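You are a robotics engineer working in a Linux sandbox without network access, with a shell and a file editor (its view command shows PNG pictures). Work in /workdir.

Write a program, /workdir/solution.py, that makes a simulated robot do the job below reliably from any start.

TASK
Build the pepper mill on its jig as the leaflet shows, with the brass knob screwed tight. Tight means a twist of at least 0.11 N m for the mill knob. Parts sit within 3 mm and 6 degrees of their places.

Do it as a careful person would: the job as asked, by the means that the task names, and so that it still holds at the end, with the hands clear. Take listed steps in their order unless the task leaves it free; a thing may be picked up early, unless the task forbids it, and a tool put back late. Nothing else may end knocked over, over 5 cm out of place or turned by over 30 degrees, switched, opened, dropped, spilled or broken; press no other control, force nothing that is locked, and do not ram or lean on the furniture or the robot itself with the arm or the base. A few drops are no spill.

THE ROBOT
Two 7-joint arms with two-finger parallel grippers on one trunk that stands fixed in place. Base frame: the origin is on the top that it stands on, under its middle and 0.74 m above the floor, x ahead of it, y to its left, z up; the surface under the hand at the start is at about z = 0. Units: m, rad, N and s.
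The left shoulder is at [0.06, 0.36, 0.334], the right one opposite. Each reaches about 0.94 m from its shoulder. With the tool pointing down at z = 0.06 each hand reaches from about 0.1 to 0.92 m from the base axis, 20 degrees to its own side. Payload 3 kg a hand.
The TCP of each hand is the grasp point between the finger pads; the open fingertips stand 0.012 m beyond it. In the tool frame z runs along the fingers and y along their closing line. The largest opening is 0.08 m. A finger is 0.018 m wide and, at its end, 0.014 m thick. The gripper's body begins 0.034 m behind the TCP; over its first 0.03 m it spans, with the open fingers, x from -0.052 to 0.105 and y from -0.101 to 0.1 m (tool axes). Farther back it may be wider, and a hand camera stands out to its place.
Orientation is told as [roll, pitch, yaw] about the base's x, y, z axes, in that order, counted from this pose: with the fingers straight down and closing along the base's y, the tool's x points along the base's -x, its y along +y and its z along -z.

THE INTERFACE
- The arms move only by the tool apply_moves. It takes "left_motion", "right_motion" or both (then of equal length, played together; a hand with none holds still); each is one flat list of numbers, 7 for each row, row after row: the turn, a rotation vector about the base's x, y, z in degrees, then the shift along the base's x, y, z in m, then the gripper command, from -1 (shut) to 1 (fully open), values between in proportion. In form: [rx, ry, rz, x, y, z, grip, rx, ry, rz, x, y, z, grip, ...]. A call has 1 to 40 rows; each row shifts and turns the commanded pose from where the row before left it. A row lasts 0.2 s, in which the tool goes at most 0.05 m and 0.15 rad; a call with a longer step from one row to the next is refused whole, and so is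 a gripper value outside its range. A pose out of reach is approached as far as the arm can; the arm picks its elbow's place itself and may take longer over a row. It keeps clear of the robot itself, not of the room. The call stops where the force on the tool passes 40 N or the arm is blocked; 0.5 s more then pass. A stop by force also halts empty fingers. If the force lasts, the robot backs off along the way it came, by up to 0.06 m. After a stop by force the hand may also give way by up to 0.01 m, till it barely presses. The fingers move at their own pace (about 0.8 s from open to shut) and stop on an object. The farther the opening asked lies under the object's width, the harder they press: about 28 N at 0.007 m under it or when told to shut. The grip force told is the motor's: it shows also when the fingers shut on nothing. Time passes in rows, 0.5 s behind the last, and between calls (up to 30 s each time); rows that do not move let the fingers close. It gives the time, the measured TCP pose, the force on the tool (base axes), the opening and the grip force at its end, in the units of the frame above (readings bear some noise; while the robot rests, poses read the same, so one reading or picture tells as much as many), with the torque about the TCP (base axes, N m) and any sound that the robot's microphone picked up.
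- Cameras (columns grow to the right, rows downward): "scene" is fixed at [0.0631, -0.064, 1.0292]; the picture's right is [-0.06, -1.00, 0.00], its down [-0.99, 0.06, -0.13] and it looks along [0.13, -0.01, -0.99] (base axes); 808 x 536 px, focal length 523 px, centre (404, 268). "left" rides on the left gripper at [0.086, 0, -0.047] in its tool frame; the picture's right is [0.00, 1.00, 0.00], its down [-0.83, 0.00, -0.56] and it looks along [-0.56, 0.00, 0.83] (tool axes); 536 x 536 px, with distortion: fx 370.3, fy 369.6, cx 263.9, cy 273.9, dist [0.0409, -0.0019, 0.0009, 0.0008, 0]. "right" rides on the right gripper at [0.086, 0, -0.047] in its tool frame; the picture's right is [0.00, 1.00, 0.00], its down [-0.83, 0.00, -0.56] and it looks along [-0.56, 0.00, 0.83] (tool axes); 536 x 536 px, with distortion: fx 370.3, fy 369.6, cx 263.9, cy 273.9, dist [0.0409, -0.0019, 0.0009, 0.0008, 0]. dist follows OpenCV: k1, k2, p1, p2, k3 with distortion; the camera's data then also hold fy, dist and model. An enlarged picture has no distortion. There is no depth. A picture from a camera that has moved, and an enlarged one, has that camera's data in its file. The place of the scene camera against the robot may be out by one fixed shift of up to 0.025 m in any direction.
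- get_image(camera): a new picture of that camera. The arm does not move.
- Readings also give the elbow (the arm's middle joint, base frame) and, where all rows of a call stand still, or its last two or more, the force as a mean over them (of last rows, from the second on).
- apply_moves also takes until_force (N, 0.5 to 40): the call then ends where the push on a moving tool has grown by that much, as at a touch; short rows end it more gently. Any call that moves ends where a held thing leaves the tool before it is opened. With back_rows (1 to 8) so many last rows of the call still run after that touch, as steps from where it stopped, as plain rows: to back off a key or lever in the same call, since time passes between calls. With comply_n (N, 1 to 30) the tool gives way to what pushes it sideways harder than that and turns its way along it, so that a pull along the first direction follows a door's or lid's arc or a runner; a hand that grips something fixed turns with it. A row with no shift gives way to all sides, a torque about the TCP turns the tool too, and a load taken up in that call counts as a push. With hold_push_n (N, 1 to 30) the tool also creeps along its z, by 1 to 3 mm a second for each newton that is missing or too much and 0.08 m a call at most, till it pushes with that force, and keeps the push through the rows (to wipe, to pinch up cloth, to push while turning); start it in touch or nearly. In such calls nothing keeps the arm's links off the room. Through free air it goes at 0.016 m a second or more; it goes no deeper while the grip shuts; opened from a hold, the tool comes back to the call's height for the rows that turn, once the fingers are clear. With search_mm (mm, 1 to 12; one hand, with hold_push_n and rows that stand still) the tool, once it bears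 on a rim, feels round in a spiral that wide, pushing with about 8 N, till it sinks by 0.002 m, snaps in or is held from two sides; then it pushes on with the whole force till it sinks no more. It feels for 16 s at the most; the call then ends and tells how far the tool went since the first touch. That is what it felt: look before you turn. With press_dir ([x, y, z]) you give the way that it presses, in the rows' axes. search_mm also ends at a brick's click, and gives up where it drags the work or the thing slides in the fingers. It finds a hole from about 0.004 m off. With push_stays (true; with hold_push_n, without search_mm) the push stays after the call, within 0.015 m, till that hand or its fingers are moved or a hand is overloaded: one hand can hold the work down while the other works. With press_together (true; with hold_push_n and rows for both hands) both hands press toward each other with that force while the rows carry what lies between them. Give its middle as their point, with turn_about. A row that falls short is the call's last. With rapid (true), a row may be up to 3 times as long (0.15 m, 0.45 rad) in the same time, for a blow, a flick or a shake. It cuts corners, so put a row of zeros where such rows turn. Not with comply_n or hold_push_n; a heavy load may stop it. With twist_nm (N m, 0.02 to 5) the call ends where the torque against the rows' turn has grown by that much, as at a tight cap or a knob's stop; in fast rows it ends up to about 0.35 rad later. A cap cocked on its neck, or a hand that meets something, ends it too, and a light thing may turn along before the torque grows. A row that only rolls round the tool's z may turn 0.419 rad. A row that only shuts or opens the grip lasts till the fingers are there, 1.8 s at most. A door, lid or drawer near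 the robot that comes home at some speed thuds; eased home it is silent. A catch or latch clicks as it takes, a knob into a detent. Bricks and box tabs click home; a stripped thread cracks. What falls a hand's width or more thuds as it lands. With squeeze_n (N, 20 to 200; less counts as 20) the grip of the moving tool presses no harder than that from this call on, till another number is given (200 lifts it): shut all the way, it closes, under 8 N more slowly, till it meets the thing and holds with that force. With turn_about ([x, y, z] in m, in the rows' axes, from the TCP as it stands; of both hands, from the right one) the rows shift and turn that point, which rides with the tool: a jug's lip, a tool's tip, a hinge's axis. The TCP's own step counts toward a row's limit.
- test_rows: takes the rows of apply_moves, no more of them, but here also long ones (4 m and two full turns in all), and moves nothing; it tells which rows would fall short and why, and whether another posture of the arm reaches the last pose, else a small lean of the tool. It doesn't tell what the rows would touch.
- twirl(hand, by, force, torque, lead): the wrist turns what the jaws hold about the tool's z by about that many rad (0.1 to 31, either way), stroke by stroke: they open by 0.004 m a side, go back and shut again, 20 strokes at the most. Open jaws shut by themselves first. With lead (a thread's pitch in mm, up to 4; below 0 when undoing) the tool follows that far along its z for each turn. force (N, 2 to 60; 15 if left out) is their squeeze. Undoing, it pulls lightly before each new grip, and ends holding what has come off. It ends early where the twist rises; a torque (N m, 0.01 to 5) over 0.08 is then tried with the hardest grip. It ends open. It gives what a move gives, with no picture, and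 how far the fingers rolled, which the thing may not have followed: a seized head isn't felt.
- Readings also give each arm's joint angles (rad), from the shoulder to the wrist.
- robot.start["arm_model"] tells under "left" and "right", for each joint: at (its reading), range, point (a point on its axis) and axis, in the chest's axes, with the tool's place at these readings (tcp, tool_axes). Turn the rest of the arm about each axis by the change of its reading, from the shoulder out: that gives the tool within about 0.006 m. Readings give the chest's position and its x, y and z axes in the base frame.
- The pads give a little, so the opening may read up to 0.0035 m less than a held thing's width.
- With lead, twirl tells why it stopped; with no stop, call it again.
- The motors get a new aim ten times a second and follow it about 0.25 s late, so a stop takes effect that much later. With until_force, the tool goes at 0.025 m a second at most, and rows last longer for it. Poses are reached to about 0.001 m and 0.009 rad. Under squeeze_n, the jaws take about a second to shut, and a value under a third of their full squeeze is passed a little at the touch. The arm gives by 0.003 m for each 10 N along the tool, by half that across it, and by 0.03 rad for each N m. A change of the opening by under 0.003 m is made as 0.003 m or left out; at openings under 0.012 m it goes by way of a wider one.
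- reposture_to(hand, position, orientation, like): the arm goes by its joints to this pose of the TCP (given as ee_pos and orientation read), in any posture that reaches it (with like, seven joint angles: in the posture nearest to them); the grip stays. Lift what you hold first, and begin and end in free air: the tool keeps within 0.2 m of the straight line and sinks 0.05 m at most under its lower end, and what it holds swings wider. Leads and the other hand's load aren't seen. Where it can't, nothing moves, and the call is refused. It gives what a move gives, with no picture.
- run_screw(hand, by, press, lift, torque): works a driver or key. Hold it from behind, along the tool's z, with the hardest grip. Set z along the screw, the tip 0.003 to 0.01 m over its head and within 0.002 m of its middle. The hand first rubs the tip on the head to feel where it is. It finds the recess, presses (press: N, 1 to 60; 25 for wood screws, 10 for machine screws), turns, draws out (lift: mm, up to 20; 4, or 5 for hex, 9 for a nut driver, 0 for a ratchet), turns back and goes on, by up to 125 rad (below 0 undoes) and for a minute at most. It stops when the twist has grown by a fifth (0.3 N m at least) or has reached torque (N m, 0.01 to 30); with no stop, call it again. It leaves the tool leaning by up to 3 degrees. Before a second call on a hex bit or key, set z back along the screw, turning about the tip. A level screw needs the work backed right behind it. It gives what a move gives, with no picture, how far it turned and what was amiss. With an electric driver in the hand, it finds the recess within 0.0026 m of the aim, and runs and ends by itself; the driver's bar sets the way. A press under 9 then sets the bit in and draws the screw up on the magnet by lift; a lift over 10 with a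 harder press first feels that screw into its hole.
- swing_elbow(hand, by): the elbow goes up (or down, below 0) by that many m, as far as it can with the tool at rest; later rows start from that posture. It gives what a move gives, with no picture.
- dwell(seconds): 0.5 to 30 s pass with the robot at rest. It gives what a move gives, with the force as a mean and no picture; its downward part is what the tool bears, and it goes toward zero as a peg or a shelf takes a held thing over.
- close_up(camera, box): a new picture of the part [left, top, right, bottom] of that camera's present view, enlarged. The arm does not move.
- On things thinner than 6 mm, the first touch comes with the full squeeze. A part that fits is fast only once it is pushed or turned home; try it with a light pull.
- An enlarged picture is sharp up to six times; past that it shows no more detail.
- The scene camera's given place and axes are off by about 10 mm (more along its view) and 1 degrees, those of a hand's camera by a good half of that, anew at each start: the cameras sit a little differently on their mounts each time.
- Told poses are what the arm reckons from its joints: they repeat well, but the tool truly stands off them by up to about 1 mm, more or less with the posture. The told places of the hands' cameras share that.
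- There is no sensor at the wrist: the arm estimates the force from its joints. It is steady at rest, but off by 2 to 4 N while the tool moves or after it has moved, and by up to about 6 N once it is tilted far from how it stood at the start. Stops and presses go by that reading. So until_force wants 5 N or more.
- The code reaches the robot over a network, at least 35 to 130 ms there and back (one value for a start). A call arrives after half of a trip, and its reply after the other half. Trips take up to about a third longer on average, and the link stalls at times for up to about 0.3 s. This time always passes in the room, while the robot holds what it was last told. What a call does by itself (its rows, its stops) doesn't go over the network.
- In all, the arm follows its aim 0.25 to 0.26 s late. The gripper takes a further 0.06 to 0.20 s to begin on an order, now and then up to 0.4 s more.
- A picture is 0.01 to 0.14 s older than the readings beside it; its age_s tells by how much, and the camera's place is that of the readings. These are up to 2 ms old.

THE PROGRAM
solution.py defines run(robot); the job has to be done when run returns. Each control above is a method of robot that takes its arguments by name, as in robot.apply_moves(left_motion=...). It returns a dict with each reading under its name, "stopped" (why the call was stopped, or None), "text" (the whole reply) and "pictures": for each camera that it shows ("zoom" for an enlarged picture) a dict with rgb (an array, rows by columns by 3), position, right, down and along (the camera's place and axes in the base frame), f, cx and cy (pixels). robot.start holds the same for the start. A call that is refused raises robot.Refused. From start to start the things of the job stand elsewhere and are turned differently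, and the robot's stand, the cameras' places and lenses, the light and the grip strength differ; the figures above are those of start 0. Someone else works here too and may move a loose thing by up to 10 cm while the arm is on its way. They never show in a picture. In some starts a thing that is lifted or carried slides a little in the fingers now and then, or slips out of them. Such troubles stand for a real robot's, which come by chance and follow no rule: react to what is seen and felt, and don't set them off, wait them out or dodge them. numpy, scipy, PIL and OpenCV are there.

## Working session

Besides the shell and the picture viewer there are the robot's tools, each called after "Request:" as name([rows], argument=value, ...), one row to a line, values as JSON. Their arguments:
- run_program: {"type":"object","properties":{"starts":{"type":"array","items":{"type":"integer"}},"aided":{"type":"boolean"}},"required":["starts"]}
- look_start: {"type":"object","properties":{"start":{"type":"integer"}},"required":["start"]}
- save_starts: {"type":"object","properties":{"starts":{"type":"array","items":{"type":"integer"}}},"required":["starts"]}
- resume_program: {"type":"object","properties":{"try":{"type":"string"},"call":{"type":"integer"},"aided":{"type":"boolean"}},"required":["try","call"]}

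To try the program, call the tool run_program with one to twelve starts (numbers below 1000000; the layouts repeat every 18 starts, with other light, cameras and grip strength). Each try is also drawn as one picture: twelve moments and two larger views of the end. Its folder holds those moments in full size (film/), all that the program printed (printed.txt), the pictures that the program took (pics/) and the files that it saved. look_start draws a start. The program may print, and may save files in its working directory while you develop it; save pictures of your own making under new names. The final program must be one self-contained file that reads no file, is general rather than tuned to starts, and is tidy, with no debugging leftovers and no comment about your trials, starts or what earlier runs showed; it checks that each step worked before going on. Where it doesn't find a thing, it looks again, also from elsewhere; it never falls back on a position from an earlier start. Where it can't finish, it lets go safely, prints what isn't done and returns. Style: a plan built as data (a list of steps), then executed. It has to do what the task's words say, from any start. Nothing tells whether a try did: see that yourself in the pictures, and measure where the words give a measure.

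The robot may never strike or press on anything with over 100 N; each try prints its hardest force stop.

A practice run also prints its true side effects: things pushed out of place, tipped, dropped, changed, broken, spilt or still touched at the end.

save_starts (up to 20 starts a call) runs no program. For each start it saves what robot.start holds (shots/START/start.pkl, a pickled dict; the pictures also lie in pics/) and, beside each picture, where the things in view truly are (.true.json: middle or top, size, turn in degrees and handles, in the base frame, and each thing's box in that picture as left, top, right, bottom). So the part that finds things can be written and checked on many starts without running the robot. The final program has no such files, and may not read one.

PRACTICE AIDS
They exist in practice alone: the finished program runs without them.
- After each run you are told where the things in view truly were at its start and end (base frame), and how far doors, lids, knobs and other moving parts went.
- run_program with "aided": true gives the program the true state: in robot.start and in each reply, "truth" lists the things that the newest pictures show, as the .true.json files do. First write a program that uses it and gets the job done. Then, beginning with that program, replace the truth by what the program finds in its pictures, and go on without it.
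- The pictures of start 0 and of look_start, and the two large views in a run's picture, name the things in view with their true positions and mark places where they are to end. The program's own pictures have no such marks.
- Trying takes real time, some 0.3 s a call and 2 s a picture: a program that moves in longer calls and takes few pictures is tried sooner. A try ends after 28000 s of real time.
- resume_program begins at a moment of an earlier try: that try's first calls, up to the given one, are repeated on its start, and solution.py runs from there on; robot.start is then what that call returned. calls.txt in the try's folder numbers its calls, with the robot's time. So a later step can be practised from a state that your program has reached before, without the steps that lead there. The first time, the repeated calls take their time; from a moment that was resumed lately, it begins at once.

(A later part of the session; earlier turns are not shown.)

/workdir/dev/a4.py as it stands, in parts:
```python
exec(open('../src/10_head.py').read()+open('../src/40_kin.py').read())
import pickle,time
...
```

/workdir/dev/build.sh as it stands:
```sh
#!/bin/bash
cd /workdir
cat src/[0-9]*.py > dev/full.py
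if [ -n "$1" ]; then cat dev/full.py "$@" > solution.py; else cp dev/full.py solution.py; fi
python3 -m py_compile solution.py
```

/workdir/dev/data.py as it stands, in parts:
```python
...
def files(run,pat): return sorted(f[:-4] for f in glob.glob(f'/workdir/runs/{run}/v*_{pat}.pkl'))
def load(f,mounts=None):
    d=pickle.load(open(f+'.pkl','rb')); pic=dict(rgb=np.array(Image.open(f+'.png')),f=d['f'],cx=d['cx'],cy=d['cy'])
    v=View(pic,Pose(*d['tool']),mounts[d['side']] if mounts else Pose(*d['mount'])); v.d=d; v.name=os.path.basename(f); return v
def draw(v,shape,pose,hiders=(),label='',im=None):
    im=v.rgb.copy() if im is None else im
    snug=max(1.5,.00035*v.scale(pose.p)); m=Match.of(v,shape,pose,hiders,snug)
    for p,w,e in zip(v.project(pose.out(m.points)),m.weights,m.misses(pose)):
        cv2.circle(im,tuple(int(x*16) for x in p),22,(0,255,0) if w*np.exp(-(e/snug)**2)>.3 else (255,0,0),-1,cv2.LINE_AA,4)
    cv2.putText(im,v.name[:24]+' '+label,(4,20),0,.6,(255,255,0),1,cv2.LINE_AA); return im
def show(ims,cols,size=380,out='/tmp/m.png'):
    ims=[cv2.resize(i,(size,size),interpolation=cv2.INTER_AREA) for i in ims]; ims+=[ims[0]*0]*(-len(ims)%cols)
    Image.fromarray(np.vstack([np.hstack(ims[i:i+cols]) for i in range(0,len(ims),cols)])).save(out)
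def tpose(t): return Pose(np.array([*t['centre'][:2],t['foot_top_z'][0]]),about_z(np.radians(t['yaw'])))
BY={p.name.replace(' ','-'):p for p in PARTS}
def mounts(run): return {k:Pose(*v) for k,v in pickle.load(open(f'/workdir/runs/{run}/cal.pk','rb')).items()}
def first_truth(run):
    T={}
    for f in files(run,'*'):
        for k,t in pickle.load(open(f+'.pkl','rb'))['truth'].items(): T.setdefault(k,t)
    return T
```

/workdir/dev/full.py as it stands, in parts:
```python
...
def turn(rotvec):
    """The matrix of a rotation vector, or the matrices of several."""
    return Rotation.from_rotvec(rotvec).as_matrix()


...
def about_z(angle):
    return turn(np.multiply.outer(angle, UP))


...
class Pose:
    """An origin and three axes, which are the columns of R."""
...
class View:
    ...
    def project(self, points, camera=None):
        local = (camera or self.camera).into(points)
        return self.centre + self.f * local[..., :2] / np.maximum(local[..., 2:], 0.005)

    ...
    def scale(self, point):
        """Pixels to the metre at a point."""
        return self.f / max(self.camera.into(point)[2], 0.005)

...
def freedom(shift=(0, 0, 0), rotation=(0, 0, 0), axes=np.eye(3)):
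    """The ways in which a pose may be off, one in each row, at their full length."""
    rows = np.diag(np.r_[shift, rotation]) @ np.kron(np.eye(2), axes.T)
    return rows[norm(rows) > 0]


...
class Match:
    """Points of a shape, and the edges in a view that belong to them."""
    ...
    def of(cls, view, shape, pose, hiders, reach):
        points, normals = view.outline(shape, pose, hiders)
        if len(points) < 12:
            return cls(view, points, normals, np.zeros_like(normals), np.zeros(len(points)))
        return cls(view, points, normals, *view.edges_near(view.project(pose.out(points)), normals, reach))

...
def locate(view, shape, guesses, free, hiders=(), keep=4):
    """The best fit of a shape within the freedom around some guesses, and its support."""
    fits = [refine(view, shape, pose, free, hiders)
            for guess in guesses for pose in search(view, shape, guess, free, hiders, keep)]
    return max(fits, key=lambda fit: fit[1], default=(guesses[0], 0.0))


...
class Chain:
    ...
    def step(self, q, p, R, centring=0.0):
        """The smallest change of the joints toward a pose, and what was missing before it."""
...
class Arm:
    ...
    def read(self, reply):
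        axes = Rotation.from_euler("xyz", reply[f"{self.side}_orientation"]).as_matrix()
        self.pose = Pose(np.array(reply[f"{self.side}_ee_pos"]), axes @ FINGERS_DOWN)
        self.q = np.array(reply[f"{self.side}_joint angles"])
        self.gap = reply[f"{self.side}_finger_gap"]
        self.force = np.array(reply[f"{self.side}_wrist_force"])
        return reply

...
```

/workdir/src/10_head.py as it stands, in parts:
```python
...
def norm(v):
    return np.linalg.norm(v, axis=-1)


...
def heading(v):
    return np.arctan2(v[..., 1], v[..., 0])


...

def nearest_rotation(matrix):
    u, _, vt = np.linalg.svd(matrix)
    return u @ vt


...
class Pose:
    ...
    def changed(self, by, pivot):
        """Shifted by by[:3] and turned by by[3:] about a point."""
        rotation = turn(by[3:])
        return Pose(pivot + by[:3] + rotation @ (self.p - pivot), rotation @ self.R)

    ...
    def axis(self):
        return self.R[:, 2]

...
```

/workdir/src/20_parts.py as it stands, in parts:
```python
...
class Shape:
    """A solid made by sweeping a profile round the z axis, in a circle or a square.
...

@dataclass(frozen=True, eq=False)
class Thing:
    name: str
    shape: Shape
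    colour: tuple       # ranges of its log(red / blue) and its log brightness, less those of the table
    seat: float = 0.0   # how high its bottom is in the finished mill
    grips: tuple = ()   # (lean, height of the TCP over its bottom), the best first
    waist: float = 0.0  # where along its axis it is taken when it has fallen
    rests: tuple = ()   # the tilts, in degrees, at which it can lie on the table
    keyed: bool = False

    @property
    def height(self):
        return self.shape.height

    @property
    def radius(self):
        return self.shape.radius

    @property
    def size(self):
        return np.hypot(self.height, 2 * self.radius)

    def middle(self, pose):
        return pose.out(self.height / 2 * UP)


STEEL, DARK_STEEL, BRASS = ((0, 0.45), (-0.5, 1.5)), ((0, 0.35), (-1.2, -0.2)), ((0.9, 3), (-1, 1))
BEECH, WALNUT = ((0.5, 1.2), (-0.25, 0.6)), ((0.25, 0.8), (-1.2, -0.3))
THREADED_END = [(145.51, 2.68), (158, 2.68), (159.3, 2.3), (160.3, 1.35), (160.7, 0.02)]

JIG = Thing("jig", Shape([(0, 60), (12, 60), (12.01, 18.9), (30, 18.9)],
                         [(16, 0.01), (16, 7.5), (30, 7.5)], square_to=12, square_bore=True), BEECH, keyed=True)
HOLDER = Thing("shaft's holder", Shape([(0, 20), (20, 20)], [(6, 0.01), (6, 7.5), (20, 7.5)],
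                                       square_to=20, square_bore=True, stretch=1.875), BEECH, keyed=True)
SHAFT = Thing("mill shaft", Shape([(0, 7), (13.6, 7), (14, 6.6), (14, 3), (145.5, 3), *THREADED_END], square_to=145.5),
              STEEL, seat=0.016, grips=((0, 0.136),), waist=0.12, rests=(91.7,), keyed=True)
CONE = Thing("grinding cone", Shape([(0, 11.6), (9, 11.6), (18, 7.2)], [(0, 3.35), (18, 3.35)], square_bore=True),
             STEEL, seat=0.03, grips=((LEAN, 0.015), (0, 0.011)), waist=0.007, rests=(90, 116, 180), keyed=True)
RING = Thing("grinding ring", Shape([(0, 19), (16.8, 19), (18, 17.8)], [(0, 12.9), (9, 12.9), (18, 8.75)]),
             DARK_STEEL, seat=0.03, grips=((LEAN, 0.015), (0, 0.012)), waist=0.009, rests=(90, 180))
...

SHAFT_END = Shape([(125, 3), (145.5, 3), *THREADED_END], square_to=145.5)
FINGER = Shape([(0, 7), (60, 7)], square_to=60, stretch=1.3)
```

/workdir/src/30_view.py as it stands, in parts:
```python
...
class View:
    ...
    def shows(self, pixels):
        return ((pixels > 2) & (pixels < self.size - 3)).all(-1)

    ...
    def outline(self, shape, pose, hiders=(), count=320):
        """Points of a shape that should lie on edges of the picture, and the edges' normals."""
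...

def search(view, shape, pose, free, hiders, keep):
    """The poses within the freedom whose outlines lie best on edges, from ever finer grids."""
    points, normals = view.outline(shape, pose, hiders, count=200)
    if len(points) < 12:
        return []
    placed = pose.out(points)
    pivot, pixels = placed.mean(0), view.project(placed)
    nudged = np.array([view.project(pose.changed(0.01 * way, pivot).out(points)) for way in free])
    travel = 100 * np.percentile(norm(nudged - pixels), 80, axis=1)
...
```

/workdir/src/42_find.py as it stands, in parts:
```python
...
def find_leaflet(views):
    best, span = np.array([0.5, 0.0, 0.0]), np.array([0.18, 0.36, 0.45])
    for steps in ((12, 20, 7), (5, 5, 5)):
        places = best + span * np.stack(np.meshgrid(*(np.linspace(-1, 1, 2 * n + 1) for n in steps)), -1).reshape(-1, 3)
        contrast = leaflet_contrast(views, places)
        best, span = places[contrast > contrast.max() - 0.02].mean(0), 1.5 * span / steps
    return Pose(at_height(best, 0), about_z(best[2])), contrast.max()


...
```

View /tmp/m.png

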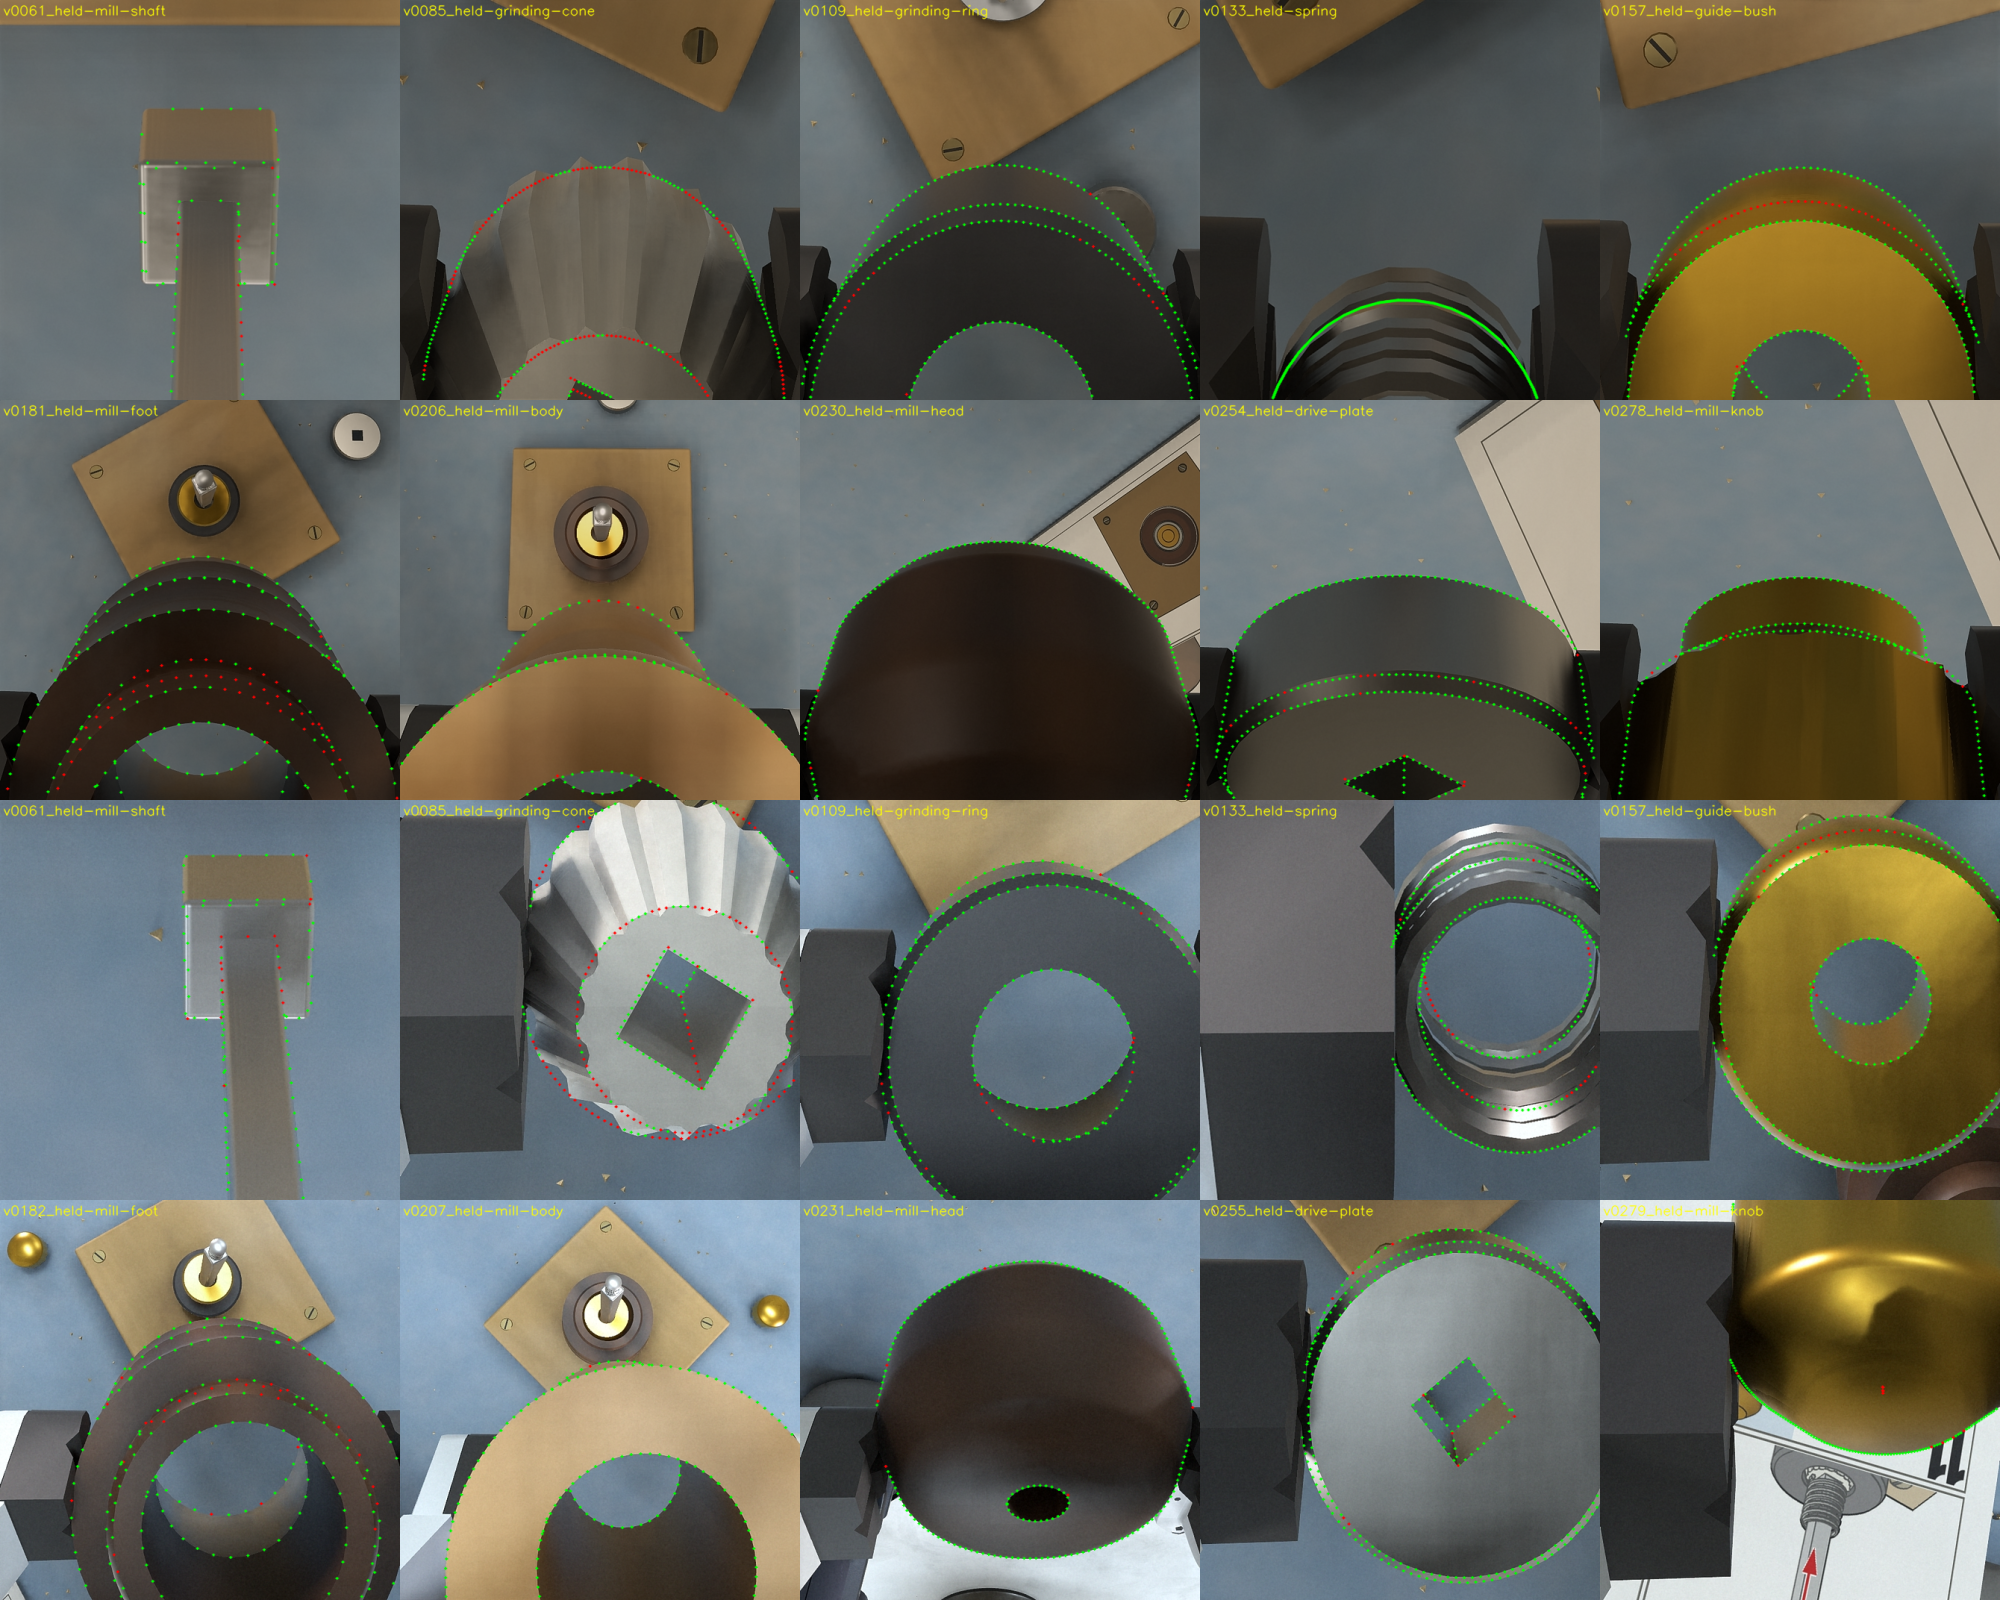

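```bash
cd /workdir && cat > dev/t_jig.py <<'E'
from data import *
R3=('010_start1','010_start3','010_start11'); sets=[]; ims=[]
for run in R3:
    M=mounts(run)
    for side in('left','right'):
        vs=[v for v in (load(f,M) for f in files(run,'far-jig')+files(run,'cal')) if v.d['side']==side]
        ms=[]
        for v in vs:
            p,s=locate(v,JIG.shape,[M['jig '+side]],freedom((.002,.002,.003),(0,0,.02)),keep=1); ms.append(Match.of(v,JIG.shape,p,(),4))
            if run=='010_start3' and side=='left': ims.append(draw(v,JIG.shape,p))
        sets.append((ms,M['jig '+side],M[side],Pose(*vs[0].d['told'])))
def warp(P,d):
    P=P.copy(); r=np.hypot(P[:,0],P[:,1]); sq=np.abs(P[:,:2]).max(1); z=P[:,2].copy()
    boss=(np.abs(r-.0189)<.0003); top=z>.0299; sock=sq<.008; plate=sq>.05
    P[boss&top,:2]*=1+d[0]/18.9; P[boss&~top,:2]*=1+d[1]/18.9; P[sock&top,:2]*=1+d[2]/7.5; P[sock&~top,:2]*=1+d[3]/7.5; P[plate,:2]*=1+d[4]/60
    P[boss&top,2]+=d[5]/1000; P[np.abs(z-.012)<1e-4,2]+=d[6]/1000; P[np.abs(z-.016)<1e-4,2]+=d[7]/1000
    return P
def misses(x):
    out=[x[:8]*.3]
    for i,(ms,jig,mount,told) in enumerate(sets):
        y=x[8+10*i:18+10*i]/1000; m=mount@Pose(y[:3],turn(y[3:6]*5)); j=Pose(jig.p+y[6:9],about_z(y[9]*10)@jig.R)
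        for k in ms:
            e=((k.view.project(j.out(warp(k.points,x[:8])),k.view.tool@m)-k.pixels)*k.normals).sum(1)
            out.append(e*k.weights/k.view.scale(j.p)/.0003/np.sqrt(len(e))*10)
        out.append([j.p[2]/.0003])
    return np.concatenate(out)
r=least_squares(misses,np.zeros(68),loss='soft_l1',max_nfev=20); print('dims',r.x[:8]); print(r.x[8:].reshape(6,10)); print([ (s[1].p*1000).round(1) for s in sets])
show(ims,3,600)
E
OMP_NUM_THREADS=1 python3 dev/t_jig.py
```

```text
dims [-0.086 -0.131 -0.004 -0.122 -0.23   0.074 -0.554  0.485]
[[ 0.063  0.212  1.112  0.216 -0.072 -0.296  0.027  0.005 -0.074  0.132]
 [-0.038  0.187  0.824  0.18   0.054  0.185 -0.024 -0.012  0.017 -0.078]
 [ 0.153  0.117  1.325  0.19  -0.139 -0.227 -0.008 -0.008 -0.087  0.047]
 [-0.05   0.178  0.986  0.161  0.068  0.18  -0.012 -0.01  -0.003 -0.102]
 [ 0.081  0.161  1.232  0.222 -0.107 -0.306 -0.022  0.008 -0.039  0.134]
 [-0.072  0.105  0.898  0.117  0.053  0.115 -0.018 -0.012 -0.07   0.028]]
[array([340.5,  20.4,  -0.7]), array([339.6,  20.1,  -0.3]), array([340.1, -30. ,  -0.5]), array([340.8, -30.2,  -0.3]), array([340.4,  19.3,  -0.2]), array([339.4,  20.2,  -0.4])]
```

View /tmp/m.png

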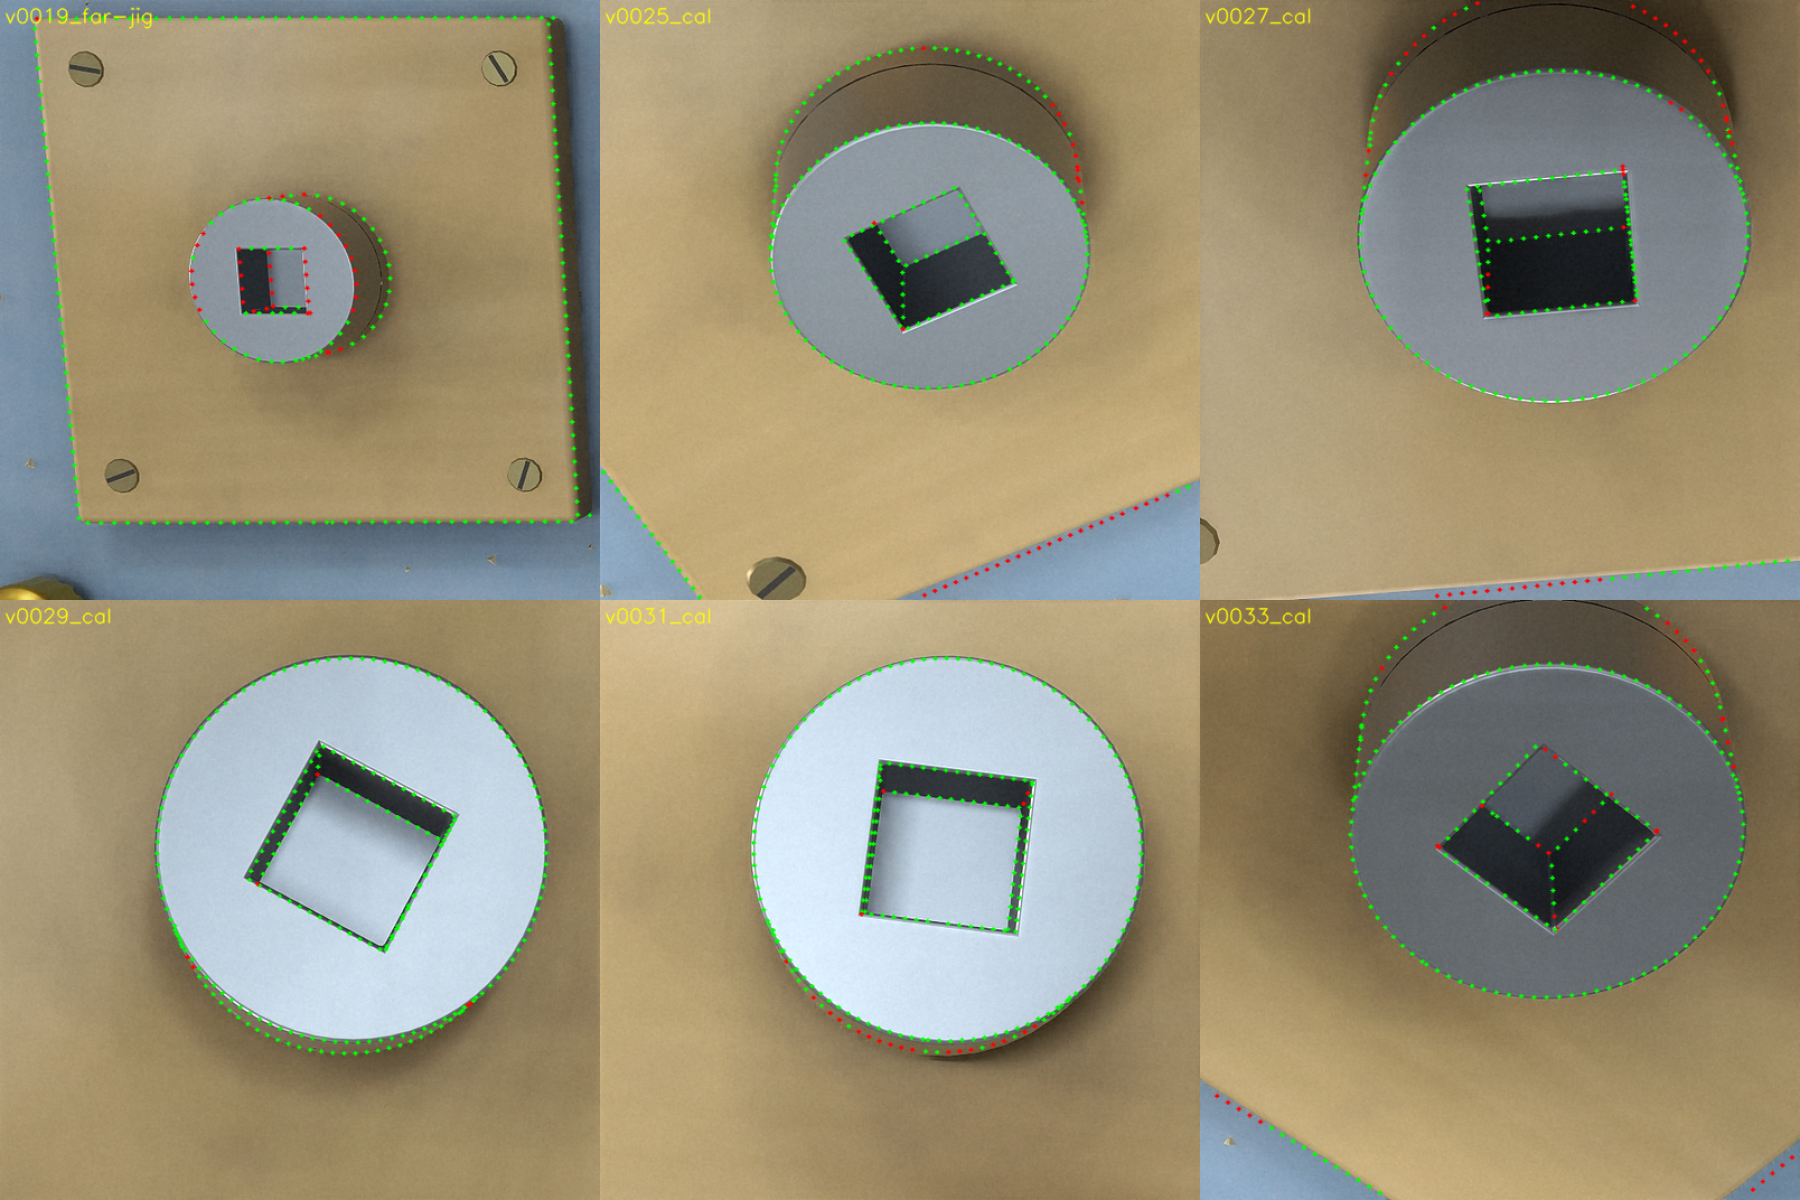

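```bash
cd /workdir && python3 - <<'E'
s=open('src/20_parts.py').read()
s=s.replace("""Shape([(0, 60), (12, 60), (12.01, 18.9), (30, 18.9)],
                         [(16, 0.01), (16, 7.5), (30, 7.5)], square_to=12,""","""Shape([(0, 59.8), (11.5, 59.8), (12, 18.8), (30, 18.8)],
                         [(16.4, 0.01), (16.4, 7.4), (30, 7.5)], square_to=11.5,""")
open('src/20_parts.py','w').write(s)
E
dev/build.sh; export OMP_NUM_THREADS=1; python3 dev/t_cal.py 010_start1 010_start3 010_start11 | grep mount; python3 dev/t_hand.py | sort -k2,2 -s | cut -c1-150
```

```text
010_start1 left mount [-8.455 -0.081 17.768] [ 0.398 -0.015 -0.191] jig [340.494  20.397  -0.711] 0.07 max res [0.625 0.432 1.168] sup [0.821 0.828 0.737 0.873 0.878 0.801]
010_start1 right mount [ 5.588 -2.761 -4.553] [ 0.222  0.052 -0.053] jig [339.576  20.092  -0.368] 0.05 max res [0.713 0.804 1.519] sup [0.8   0.774 0.745 0.834 0.827 0.755]
010_start3 left mount [-9.681 -6.404  2.71 ] [-0.367  0.297 -0.364] jig [340.132 -30.026  -0.539] 0.11 max res [0.42  0.485 0.799] sup [0.775 0.778 0.707 0.789 0.777 0.717]
010_start3 right mount [ 1.398 -2.234  0.086] [ 0.546  0.662 -0.461] jig [340.851 -30.234  -0.37 ] 0.01 max res [0.605 0.383 1.167] sup [0.752 0.756 0.732 0.812 0.804 0.68 ]
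010_start11 left mount [-9.026  2.909  4.195] [-0.136  0.362 -0.05 ] jig [340.34   19.315  -0.195] -0.09 max res [0.3   0.357 0.845] sup [0.766 0.747 0.668 0.832 0.786 0.683]
010_start11 right mount [0.713 4.437 7.324] [-0.406  0.189 -0.122] jig [339.391  20.232  -0.426] -0.17 max res [0.72  0.951 1.6  ] sup [0.863 0.749 0.715 0.868 0.881 0.707]
start1  drive-plate    hover 0.69 inv 0.53 err [-0.   1.2] dyaw 1 | held 0.72 d [ 0.3  0.1 -0.2] rot [ 0.  -0.5 -1. ] vs truth [0.3 1.1 0.1] 1 0.6s
start3  drive-plate    hover 0.73 inv 0.74 err [ 0.5 -0.6] dyaw 0 | held 0.79 d [-0.7  0.2 -0.5] rot [ 0.   0.7 -0.1] vs truth [-0.2  0.   0.5] 0 0.8s
start1  grinding-cone  hover 0.50 inv 0.39 err [ 0.2 -0.6] dyaw -0 | held 0.40 d [-0.2  0.2 -1.7] rot [0.6 3.3 0.9] vs truth [ 0.1  1.  -1.7] 0 0.5s
start3  grinding-cone  hover 0.37 inv 0.36 err [0.1 0.7] dyaw 0 | held 0.45 d [-0.7 -0.1  2.5] rot [ 0.   1.  -3.1] vs truth [-0.9 -0.3  3.4] 1 0.8s
start1  grinding-ring  hover 0.81 inv 0.37 err [ 0.8 -0. ] dyaw 0 | held 0.82 d [ 0.6  0.1 -0.8] rot [-0.1 -0.1  0. ] vs truth [ 0.2  0.4 -0.7] 0 0.9s
start3  grinding-ring  hover 0.79 inv 0.43 err [-0.1 -0.2] dyaw 0 | held 0.83 d [0.6 0.1 0.6] rot [0.  0.5 0.1] vs truth [ 0.8  0.5 -0.1] 0 0.7s
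start1  guide-bush     hover 0.81 inv 0.73 err [0.5 0.2] dyaw 0 | held 0.77 d [0.2 0.1 0. ] rot [ 0.3 -0.4  0. ] vs truth [-0.6 -0.5 -0.6] 0 1.0s
start3  guide-bush     hover 0.77 inv 0.62 err [0.4 0.4] dyaw 0 | held 0.79 d [ 0.4  0.1 -0.5] rot [ 0.4 -0.5 -0. ] vs truth [ 0.4 -0.2  0.5] 0 1.0s
start1  mill-body      hover 0.79 inv 0.33 err [0.5 0.4] dyaw 0 | held 0.82 d [-0.8 -0.   0.9] rot [-0.  -0.1 -0. ] vs truth [-0.5  1.1 -0. ] 0 0.5s
start3  mill-body      hover 0.65 inv 0.34 err [ 0.4 -0.1] dyaw 0 | held 0.93 d [-0.5  0.   0.2] rot [0.3 0.2 0. ] vs truth [0.9 0.3 1. ] 0 0.6s
start1  mill-foot      hover 0.60 inv 0.20 err [1.  0.6] dyaw 0 | held 0.65 d [0.5 0.1 0.8] rot [-0.   0.2 -0. ] vs truth [0.2 0.5 0.3] 0 0.8s
start3  mill-foot      hover 0.48 inv 0.17 err [0.1 0.3] dyaw 0 | held 0.65 d [-0.  -0.1  0.1] rot [ 0.   0.2 -0. ] vs truth [-0.1  0.1  0.3] 1 0.7s
start1  mill-head      hover 0.85 inv 0.19 err [0.3 0.6] dyaw 0 | held 0.86 d [-0.2  0.   0.1] rot [ 0.1 -0.4  0. ] vs truth [-0.1  0.1 -0.2] 0 0.4s
start3  mill-head      hover 0.68 inv 0.16 err [-0.7  0.2] dyaw 0 | held 0.85 d [-0.  -0.  -6.3] rot [-0.1 -1.9 -0.1] vs truth [-0.4 -0.4  0.1] 1 0.6s
start1  mill-knob      hover 0.72 inv 0.41 err [0.  1.3] dyaw 0 | held 0.80 d [ 0.2  0.1 -0.5] rot [0.4 0.9 0. ] vs truth [0.2 1.  0.4] 1 0.7s
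start3  mill-knob      hover 0.67 inv 0.38 err [0.1 0.2] dyaw 0 | held 0.84 d [-2.1  0.2  2. ] rot [ 2.4 -5.8 -0. ] vs truth [-3.1 -0.4  2.7] 2 0.6s
start1  mill-shaft     hover 0.72 inv 0.45 err [0.1 0.7] dyaw -1 | held 0.81 d [ 1.8  0.1 -2.3] rot [ 0.  -1.   0.4] vs truth [-0.3  0.  -1.8] 0 0.4s
start3  mill-shaft     hover 0.76 inv 0.54 err [-0.1  0.9] dyaw 2 | held 0.66 d [ 3.4  0.2 -6.2] rot [-0.7  1.7 -2.6] vs truth [ 5.4  1.1 -6.5] 0 0.4s
start1  spring         hover 0.56 inv 0.57 err [1.8 0.4] dyaw 0 | held 0.88 d [-1.8  0.2  7.9] rot [ 1.5 -7.3  0.2] vs truth [-1.4  1.   6.9] 0 1.1s
start3  spring         hover 0.51 inv 0.52 err [0.2 1.3] dyaw 0 | held 0.69 d [ 0.8  0.5 -1.2] rot [ 1.9 -9.7 -0.2] vs truth [ 1.   0.7 -1.5] 0 1.2s
start11 grinding-cone  hover 0.38 inv 0.33 err [-0.6  0. ] dyaw -1 | held 0.41 d [-1.1  0.3 -0.1] rot [-0.2  1.6 -0.5] vs truth [-0.2  0.  -0. ] 0 0.8
start11 grinding-ring  hover 0.76 inv 0.44 err [-0.4 -1.3] dyaw 0 | held 0.78 d [ 0.8  0.3 -1. ] rot [-0.1  1.4 -0. ] vs truth [-0.2  1.   0.6] 1 0.8s
start11 guide-bush     hover 0.71 inv 0.58 err [ 0.3 -0.6] dyaw 0 | held 0.77 d [0.1 0.3 0.2] rot [ 0.3 -0.9 -0. ] vs truth [-0.4  0.   0.3] 1 1.0s
start11 mill-foot      hover 0.41 inv 0.15 err [-0.8 -0.9] dyaw 0 | held 0.69 d [2.6 0.3 0.9] rot [-0.1 -3.9  0.1] vs truth [-0.9  0.4  0.9] 4 0.6s
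start11 mill-shaft     hover 0.66 inv 0.47 err [0.5 0.2] dyaw -0 | held 0.66 d [ 2.5  0.2 -5.5] rot [-0.  -0.6 -0.1] vs truth [ 3.9  0.7 -4.7] 0 0.4s
start11 spring         hover 0.42 inv 0.42 err [ 0.2 -0.2] dyaw 0 | held 0.65 d [ 2.2  0.5 -1. ] rot [ 0.  -9.7 -0. ] vs truth [ 0.7  0.7 -0.7] 0 1.2s
```

```bash
cd /workdir && python3 - <<'E'
s=open('src/30_view.py').read()
a=s.index('def search(view')
s=s[:a]+'''@dataclass
class Fit:
    """The poses of a shape around a guess, each given by its shares of the freedom."""
    view: View
    shape: Shape
    guess: Pose
    free: np.ndarray
    hiders: list
    pivot: np.ndarray

    def pose(self, shares):
        return self.guess.changed(shares @ self.free, self.pivot)

    def pixels(self, points, shares):
        changes = shares @ self.free
        turned = (self.guess.out(points) - self.pivot) @ np.swapaxes(turn(changes[:, 3:]), 1, 2)
        return self.view.project(turned + (self.pivot + changes[:, :3])[:, None])

    def search(self, middle, span, keep):
        """The shares whose outlines lie best on edges, from ever finer grids."""
        view = self.view
        points, normals = view.outline(self.shape, self.pose(middle), self.hiders, count=200)
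        if len(points) < 12:
            return []
        nudged = self.pixels(points, middle + 0.01 * np.diag(span)) - self.pixels(points, middle[None])
        travel, spacing = 100 * np.percentile(norm(nudged), 80, axis=1), 2.5
        while np.prod(2 * np.ceil(travel / spacing) + 1) > 7000:
            spacing *= 1.1
        steps = np.ceil(travel / spacing)
        shares = np.clip(middle + span * lattice(steps), -1, 1)
        moved = self.pixels(points, shares)
        direction = np.round(heading(normals) / np.pi * view.DIRECTIONS).astype(int) % view.DIRECTIONS
        maps = cv2.dilate(view.edge_maps, np.ones((2 * int(spacing / 2) + 1,) * 2, np.uint8))
        x, y = np.moveaxis(np.clip(moved.round().astype(int), 0, view.size - 1), -1, 0)
        shown = view.shows(moved)
        merit = (maps[y, x, direction] * shown).sum(1) / np.maximum(shown.sum(1), 0.7 * len(points))
        merit -= 0.02 * norm(shares)
        found, finer = [], spacing > 4 and steps.max() > 2
        for _ in range(keep):
            best = merit.argmax()
            found += self.search(shares[best], span * np.minimum(1.3 / steps, 1), 1) if finer else [shares[best]]
            merit[norm(moved - moved[best]).mean(1) < 1.5 * spacing] = -1
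        return found

    def refine(self, shares):
        """Draws a pose onto the edges; gives it and the share of its outline that edges bear out."""
        snug = max(1.5, 0.0003 * self.view.scale(self.pivot))
        for reach in (snug + 2.5, snug, snug):
            match = Match.of(self.view, self.shape, self.pose(shares), self.hiders, reach)

            def misses(trial):
                return np.r_[match.misses(self.pose(trial)) * match.weights * 3 / reach, trial]

            shares = least_squares(misses, 0.999 * shares, bounds=(-1, 1), loss="cauchy", max_nfev=10).x
        borne = match.weights * np.exp(-(match.misses(self.pose(shares)) / snug) ** 2)
        return self.pose(shares), borne.sum() / max(len(borne), 60)


def locate(view, thing, guess, free, hiders=(), keep=3, pivot=None):
    """The best fit of a thing within the freedom around a guess, and its support."""
    fit = Fit(view, thing.shape, guess, free, hiders, thing.middle(guess) if pivot is None else pivot)
    starts = fit.search(np.zeros(len(free)), np.ones(len(free)), keep)
    return max(map(fit.refine, starts), key=lambda found: found[1], default=(guess, 0.0))
'''
open('src/30_view.py','w').write(s)
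s=open('src/10_head.py').read()
s=s.replace('''def nearest_rotation''','''def lattice(steps):
    """The points of a grid from -1 to 1, with so many steps to either side along each axis."""
    return np.stack(np.meshgrid(*(np.arange(-n, n + 1) / n for n in steps)), -1).reshape(-1, len(steps))


def nearest_rotation''')
open('src/10_head.py','w').write(s)
s=open('src/42_find.py').read()
s=s.replace("np.stack(np.meshgrid(*(np.linspace(-1, 1, 2 * n + 1) for n in steps)), -1).reshape(-1, 3)","lattice(steps)")
open('src/42_find.py','w').write(s)
s=open('src/20_parts.py').read()
s=s.replace('SHAFT_END = Shape([(125, 3), (145.5, 3), *THREADED_END], square_to=145.5)','SHAFT_END = Thing("shaft\'s tip", Shape([(130, 3), (145.5, 3), *THREADED_END], square_to=145.5), STEEL)')
s=s.replace("Shape([(0, 7), (13.6, 7), (14, 6.6), (14, 3), (145.5, 3), *THREADED_END], square_to=145.5),\n              STEEL,","Shape([(0.15, 6.9), (13.7, 6.9), (14, 6.6), (14, 2.95), (145.5, 2.95), *THREADED_END],\n                                  square_to=145.5),\n              STEEL,")
open('src/20_parts.py','w').write(s)
E
dev/build.sh; cat > dev/t_sp.py <<'E'
from data import *
ims=[]
for n in('spring','grinding-cone'):
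  for run in ('010_start1','010_start3','010_start11'):
    M=mounts(run); p=BY[n]; tp=tpose(first_truth(run)[p.name]); v=load(files(run,'hover-'+n)[0],M)
    pose,s=locate(v,p,tp,freedom((.006,.006,0),(0,0,.2*p.keyed))); ims.append(draw(v,p.shape,pose,label=str(((pose.p-tp.p)*1000).round(1))))
show(ims,3,536)
E
OMP_NUM_THREADS=1 python3 dev/t_sp.py
```

```text
(no output)
```

View /tmp/m.png

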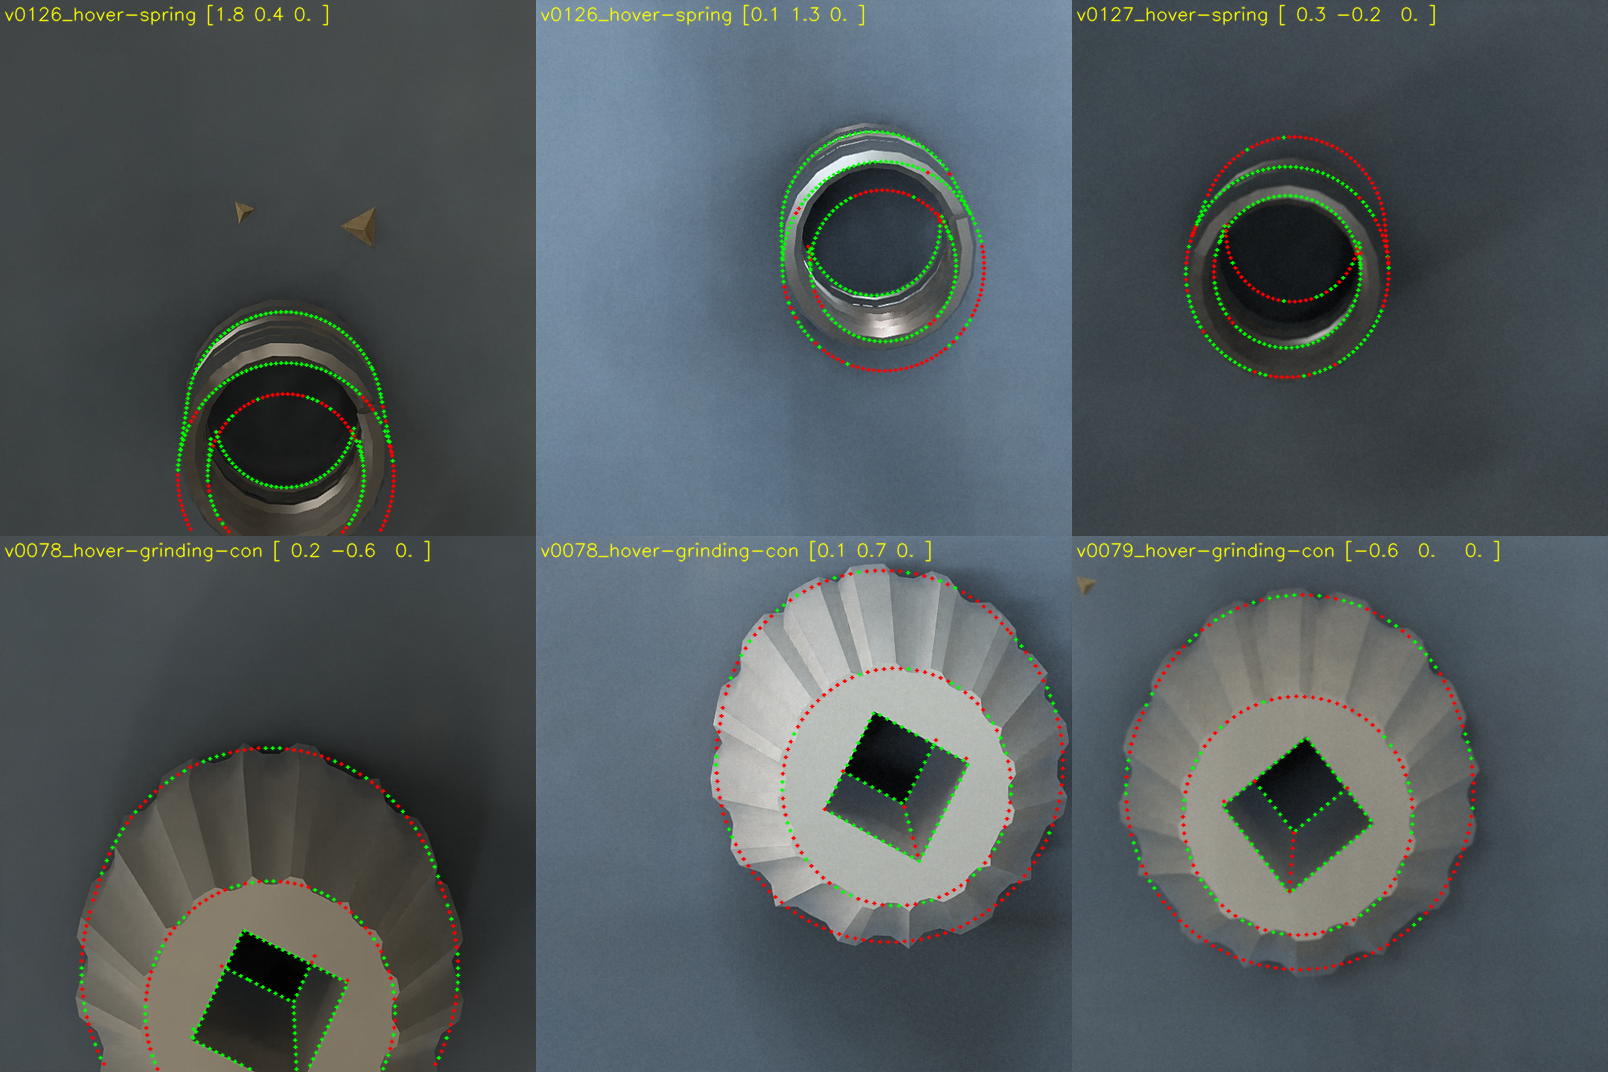

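```bash
cd /workdir && cat > dev/t_sp.py <<'E'
from data import *
V=[]
for run in ('010_start1','010_start3','010_start11'):
    M=mounts(run); tp=tpose(first_truth(run)['spring'])
    V+=[(load(files(run,'hover-spring')[0],M),tp),(load(files(run,'far-spring')[0],M),tp)]
def score(x,r=.001):
    z0,z1,ro,ri=x; t=Thing('s',Shape([(z0,ro),(z1,ro)],[(z0,ri),(z1,ri)]),STEEL)
    return t,[locate(v,t,tp,freedom((r,r,0)),keep=2) for v,tp in V]
x=np.array([1,13,6.4,5.]); best=sum(s for p,s in score(x)[1])
for step in([1,1,.2,.2],[1,1,.2,.2],[.5,.5,.1,.1]):
    for i in range(4):
        for sg in(1,-1):
            y=x.copy(); y[i]+=sg*step[i]; s=sum(s for p,s in score(y)[1])
            if s>best and y[0]>=0: best,x=s,y
    print(x,best)
t,F=score(x,.006); ims=[]
for (v,tp),(p,s) in zip(V,F):
    print(((p.p-tp.p)*1000).round(1),s); im=np.clip((v.rgb-v.rgb.mean()*.3)*2,0,255).astype(np.uint8); ims.append(draw(v,t.shape,p,im=im))
show(ims[::2],3,536)
E
OMP_NUM_THREADS=1 python3 dev/t_sp.py
```

```text
[ 2.  12.   6.2  5.2] 4.28326540785804
[ 2.  13.   6.2  5.2] 4.289731064610645
[ 2.5 13.   6.2  5.3] 4.330582266832943
[0.7 0.9 0. ] 0.7397220878080253
[0.7 0.7 0. ] 0.754900127281004
[0.2 0.6 0. ] 0.7496490235316893
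[0.2 0.1 0. ] 0.747276396321792
[ 1.  -0.8  0. ] 0.636918400643319
[ 1.1 -0.8  0. ] 0.6807558509310747
```

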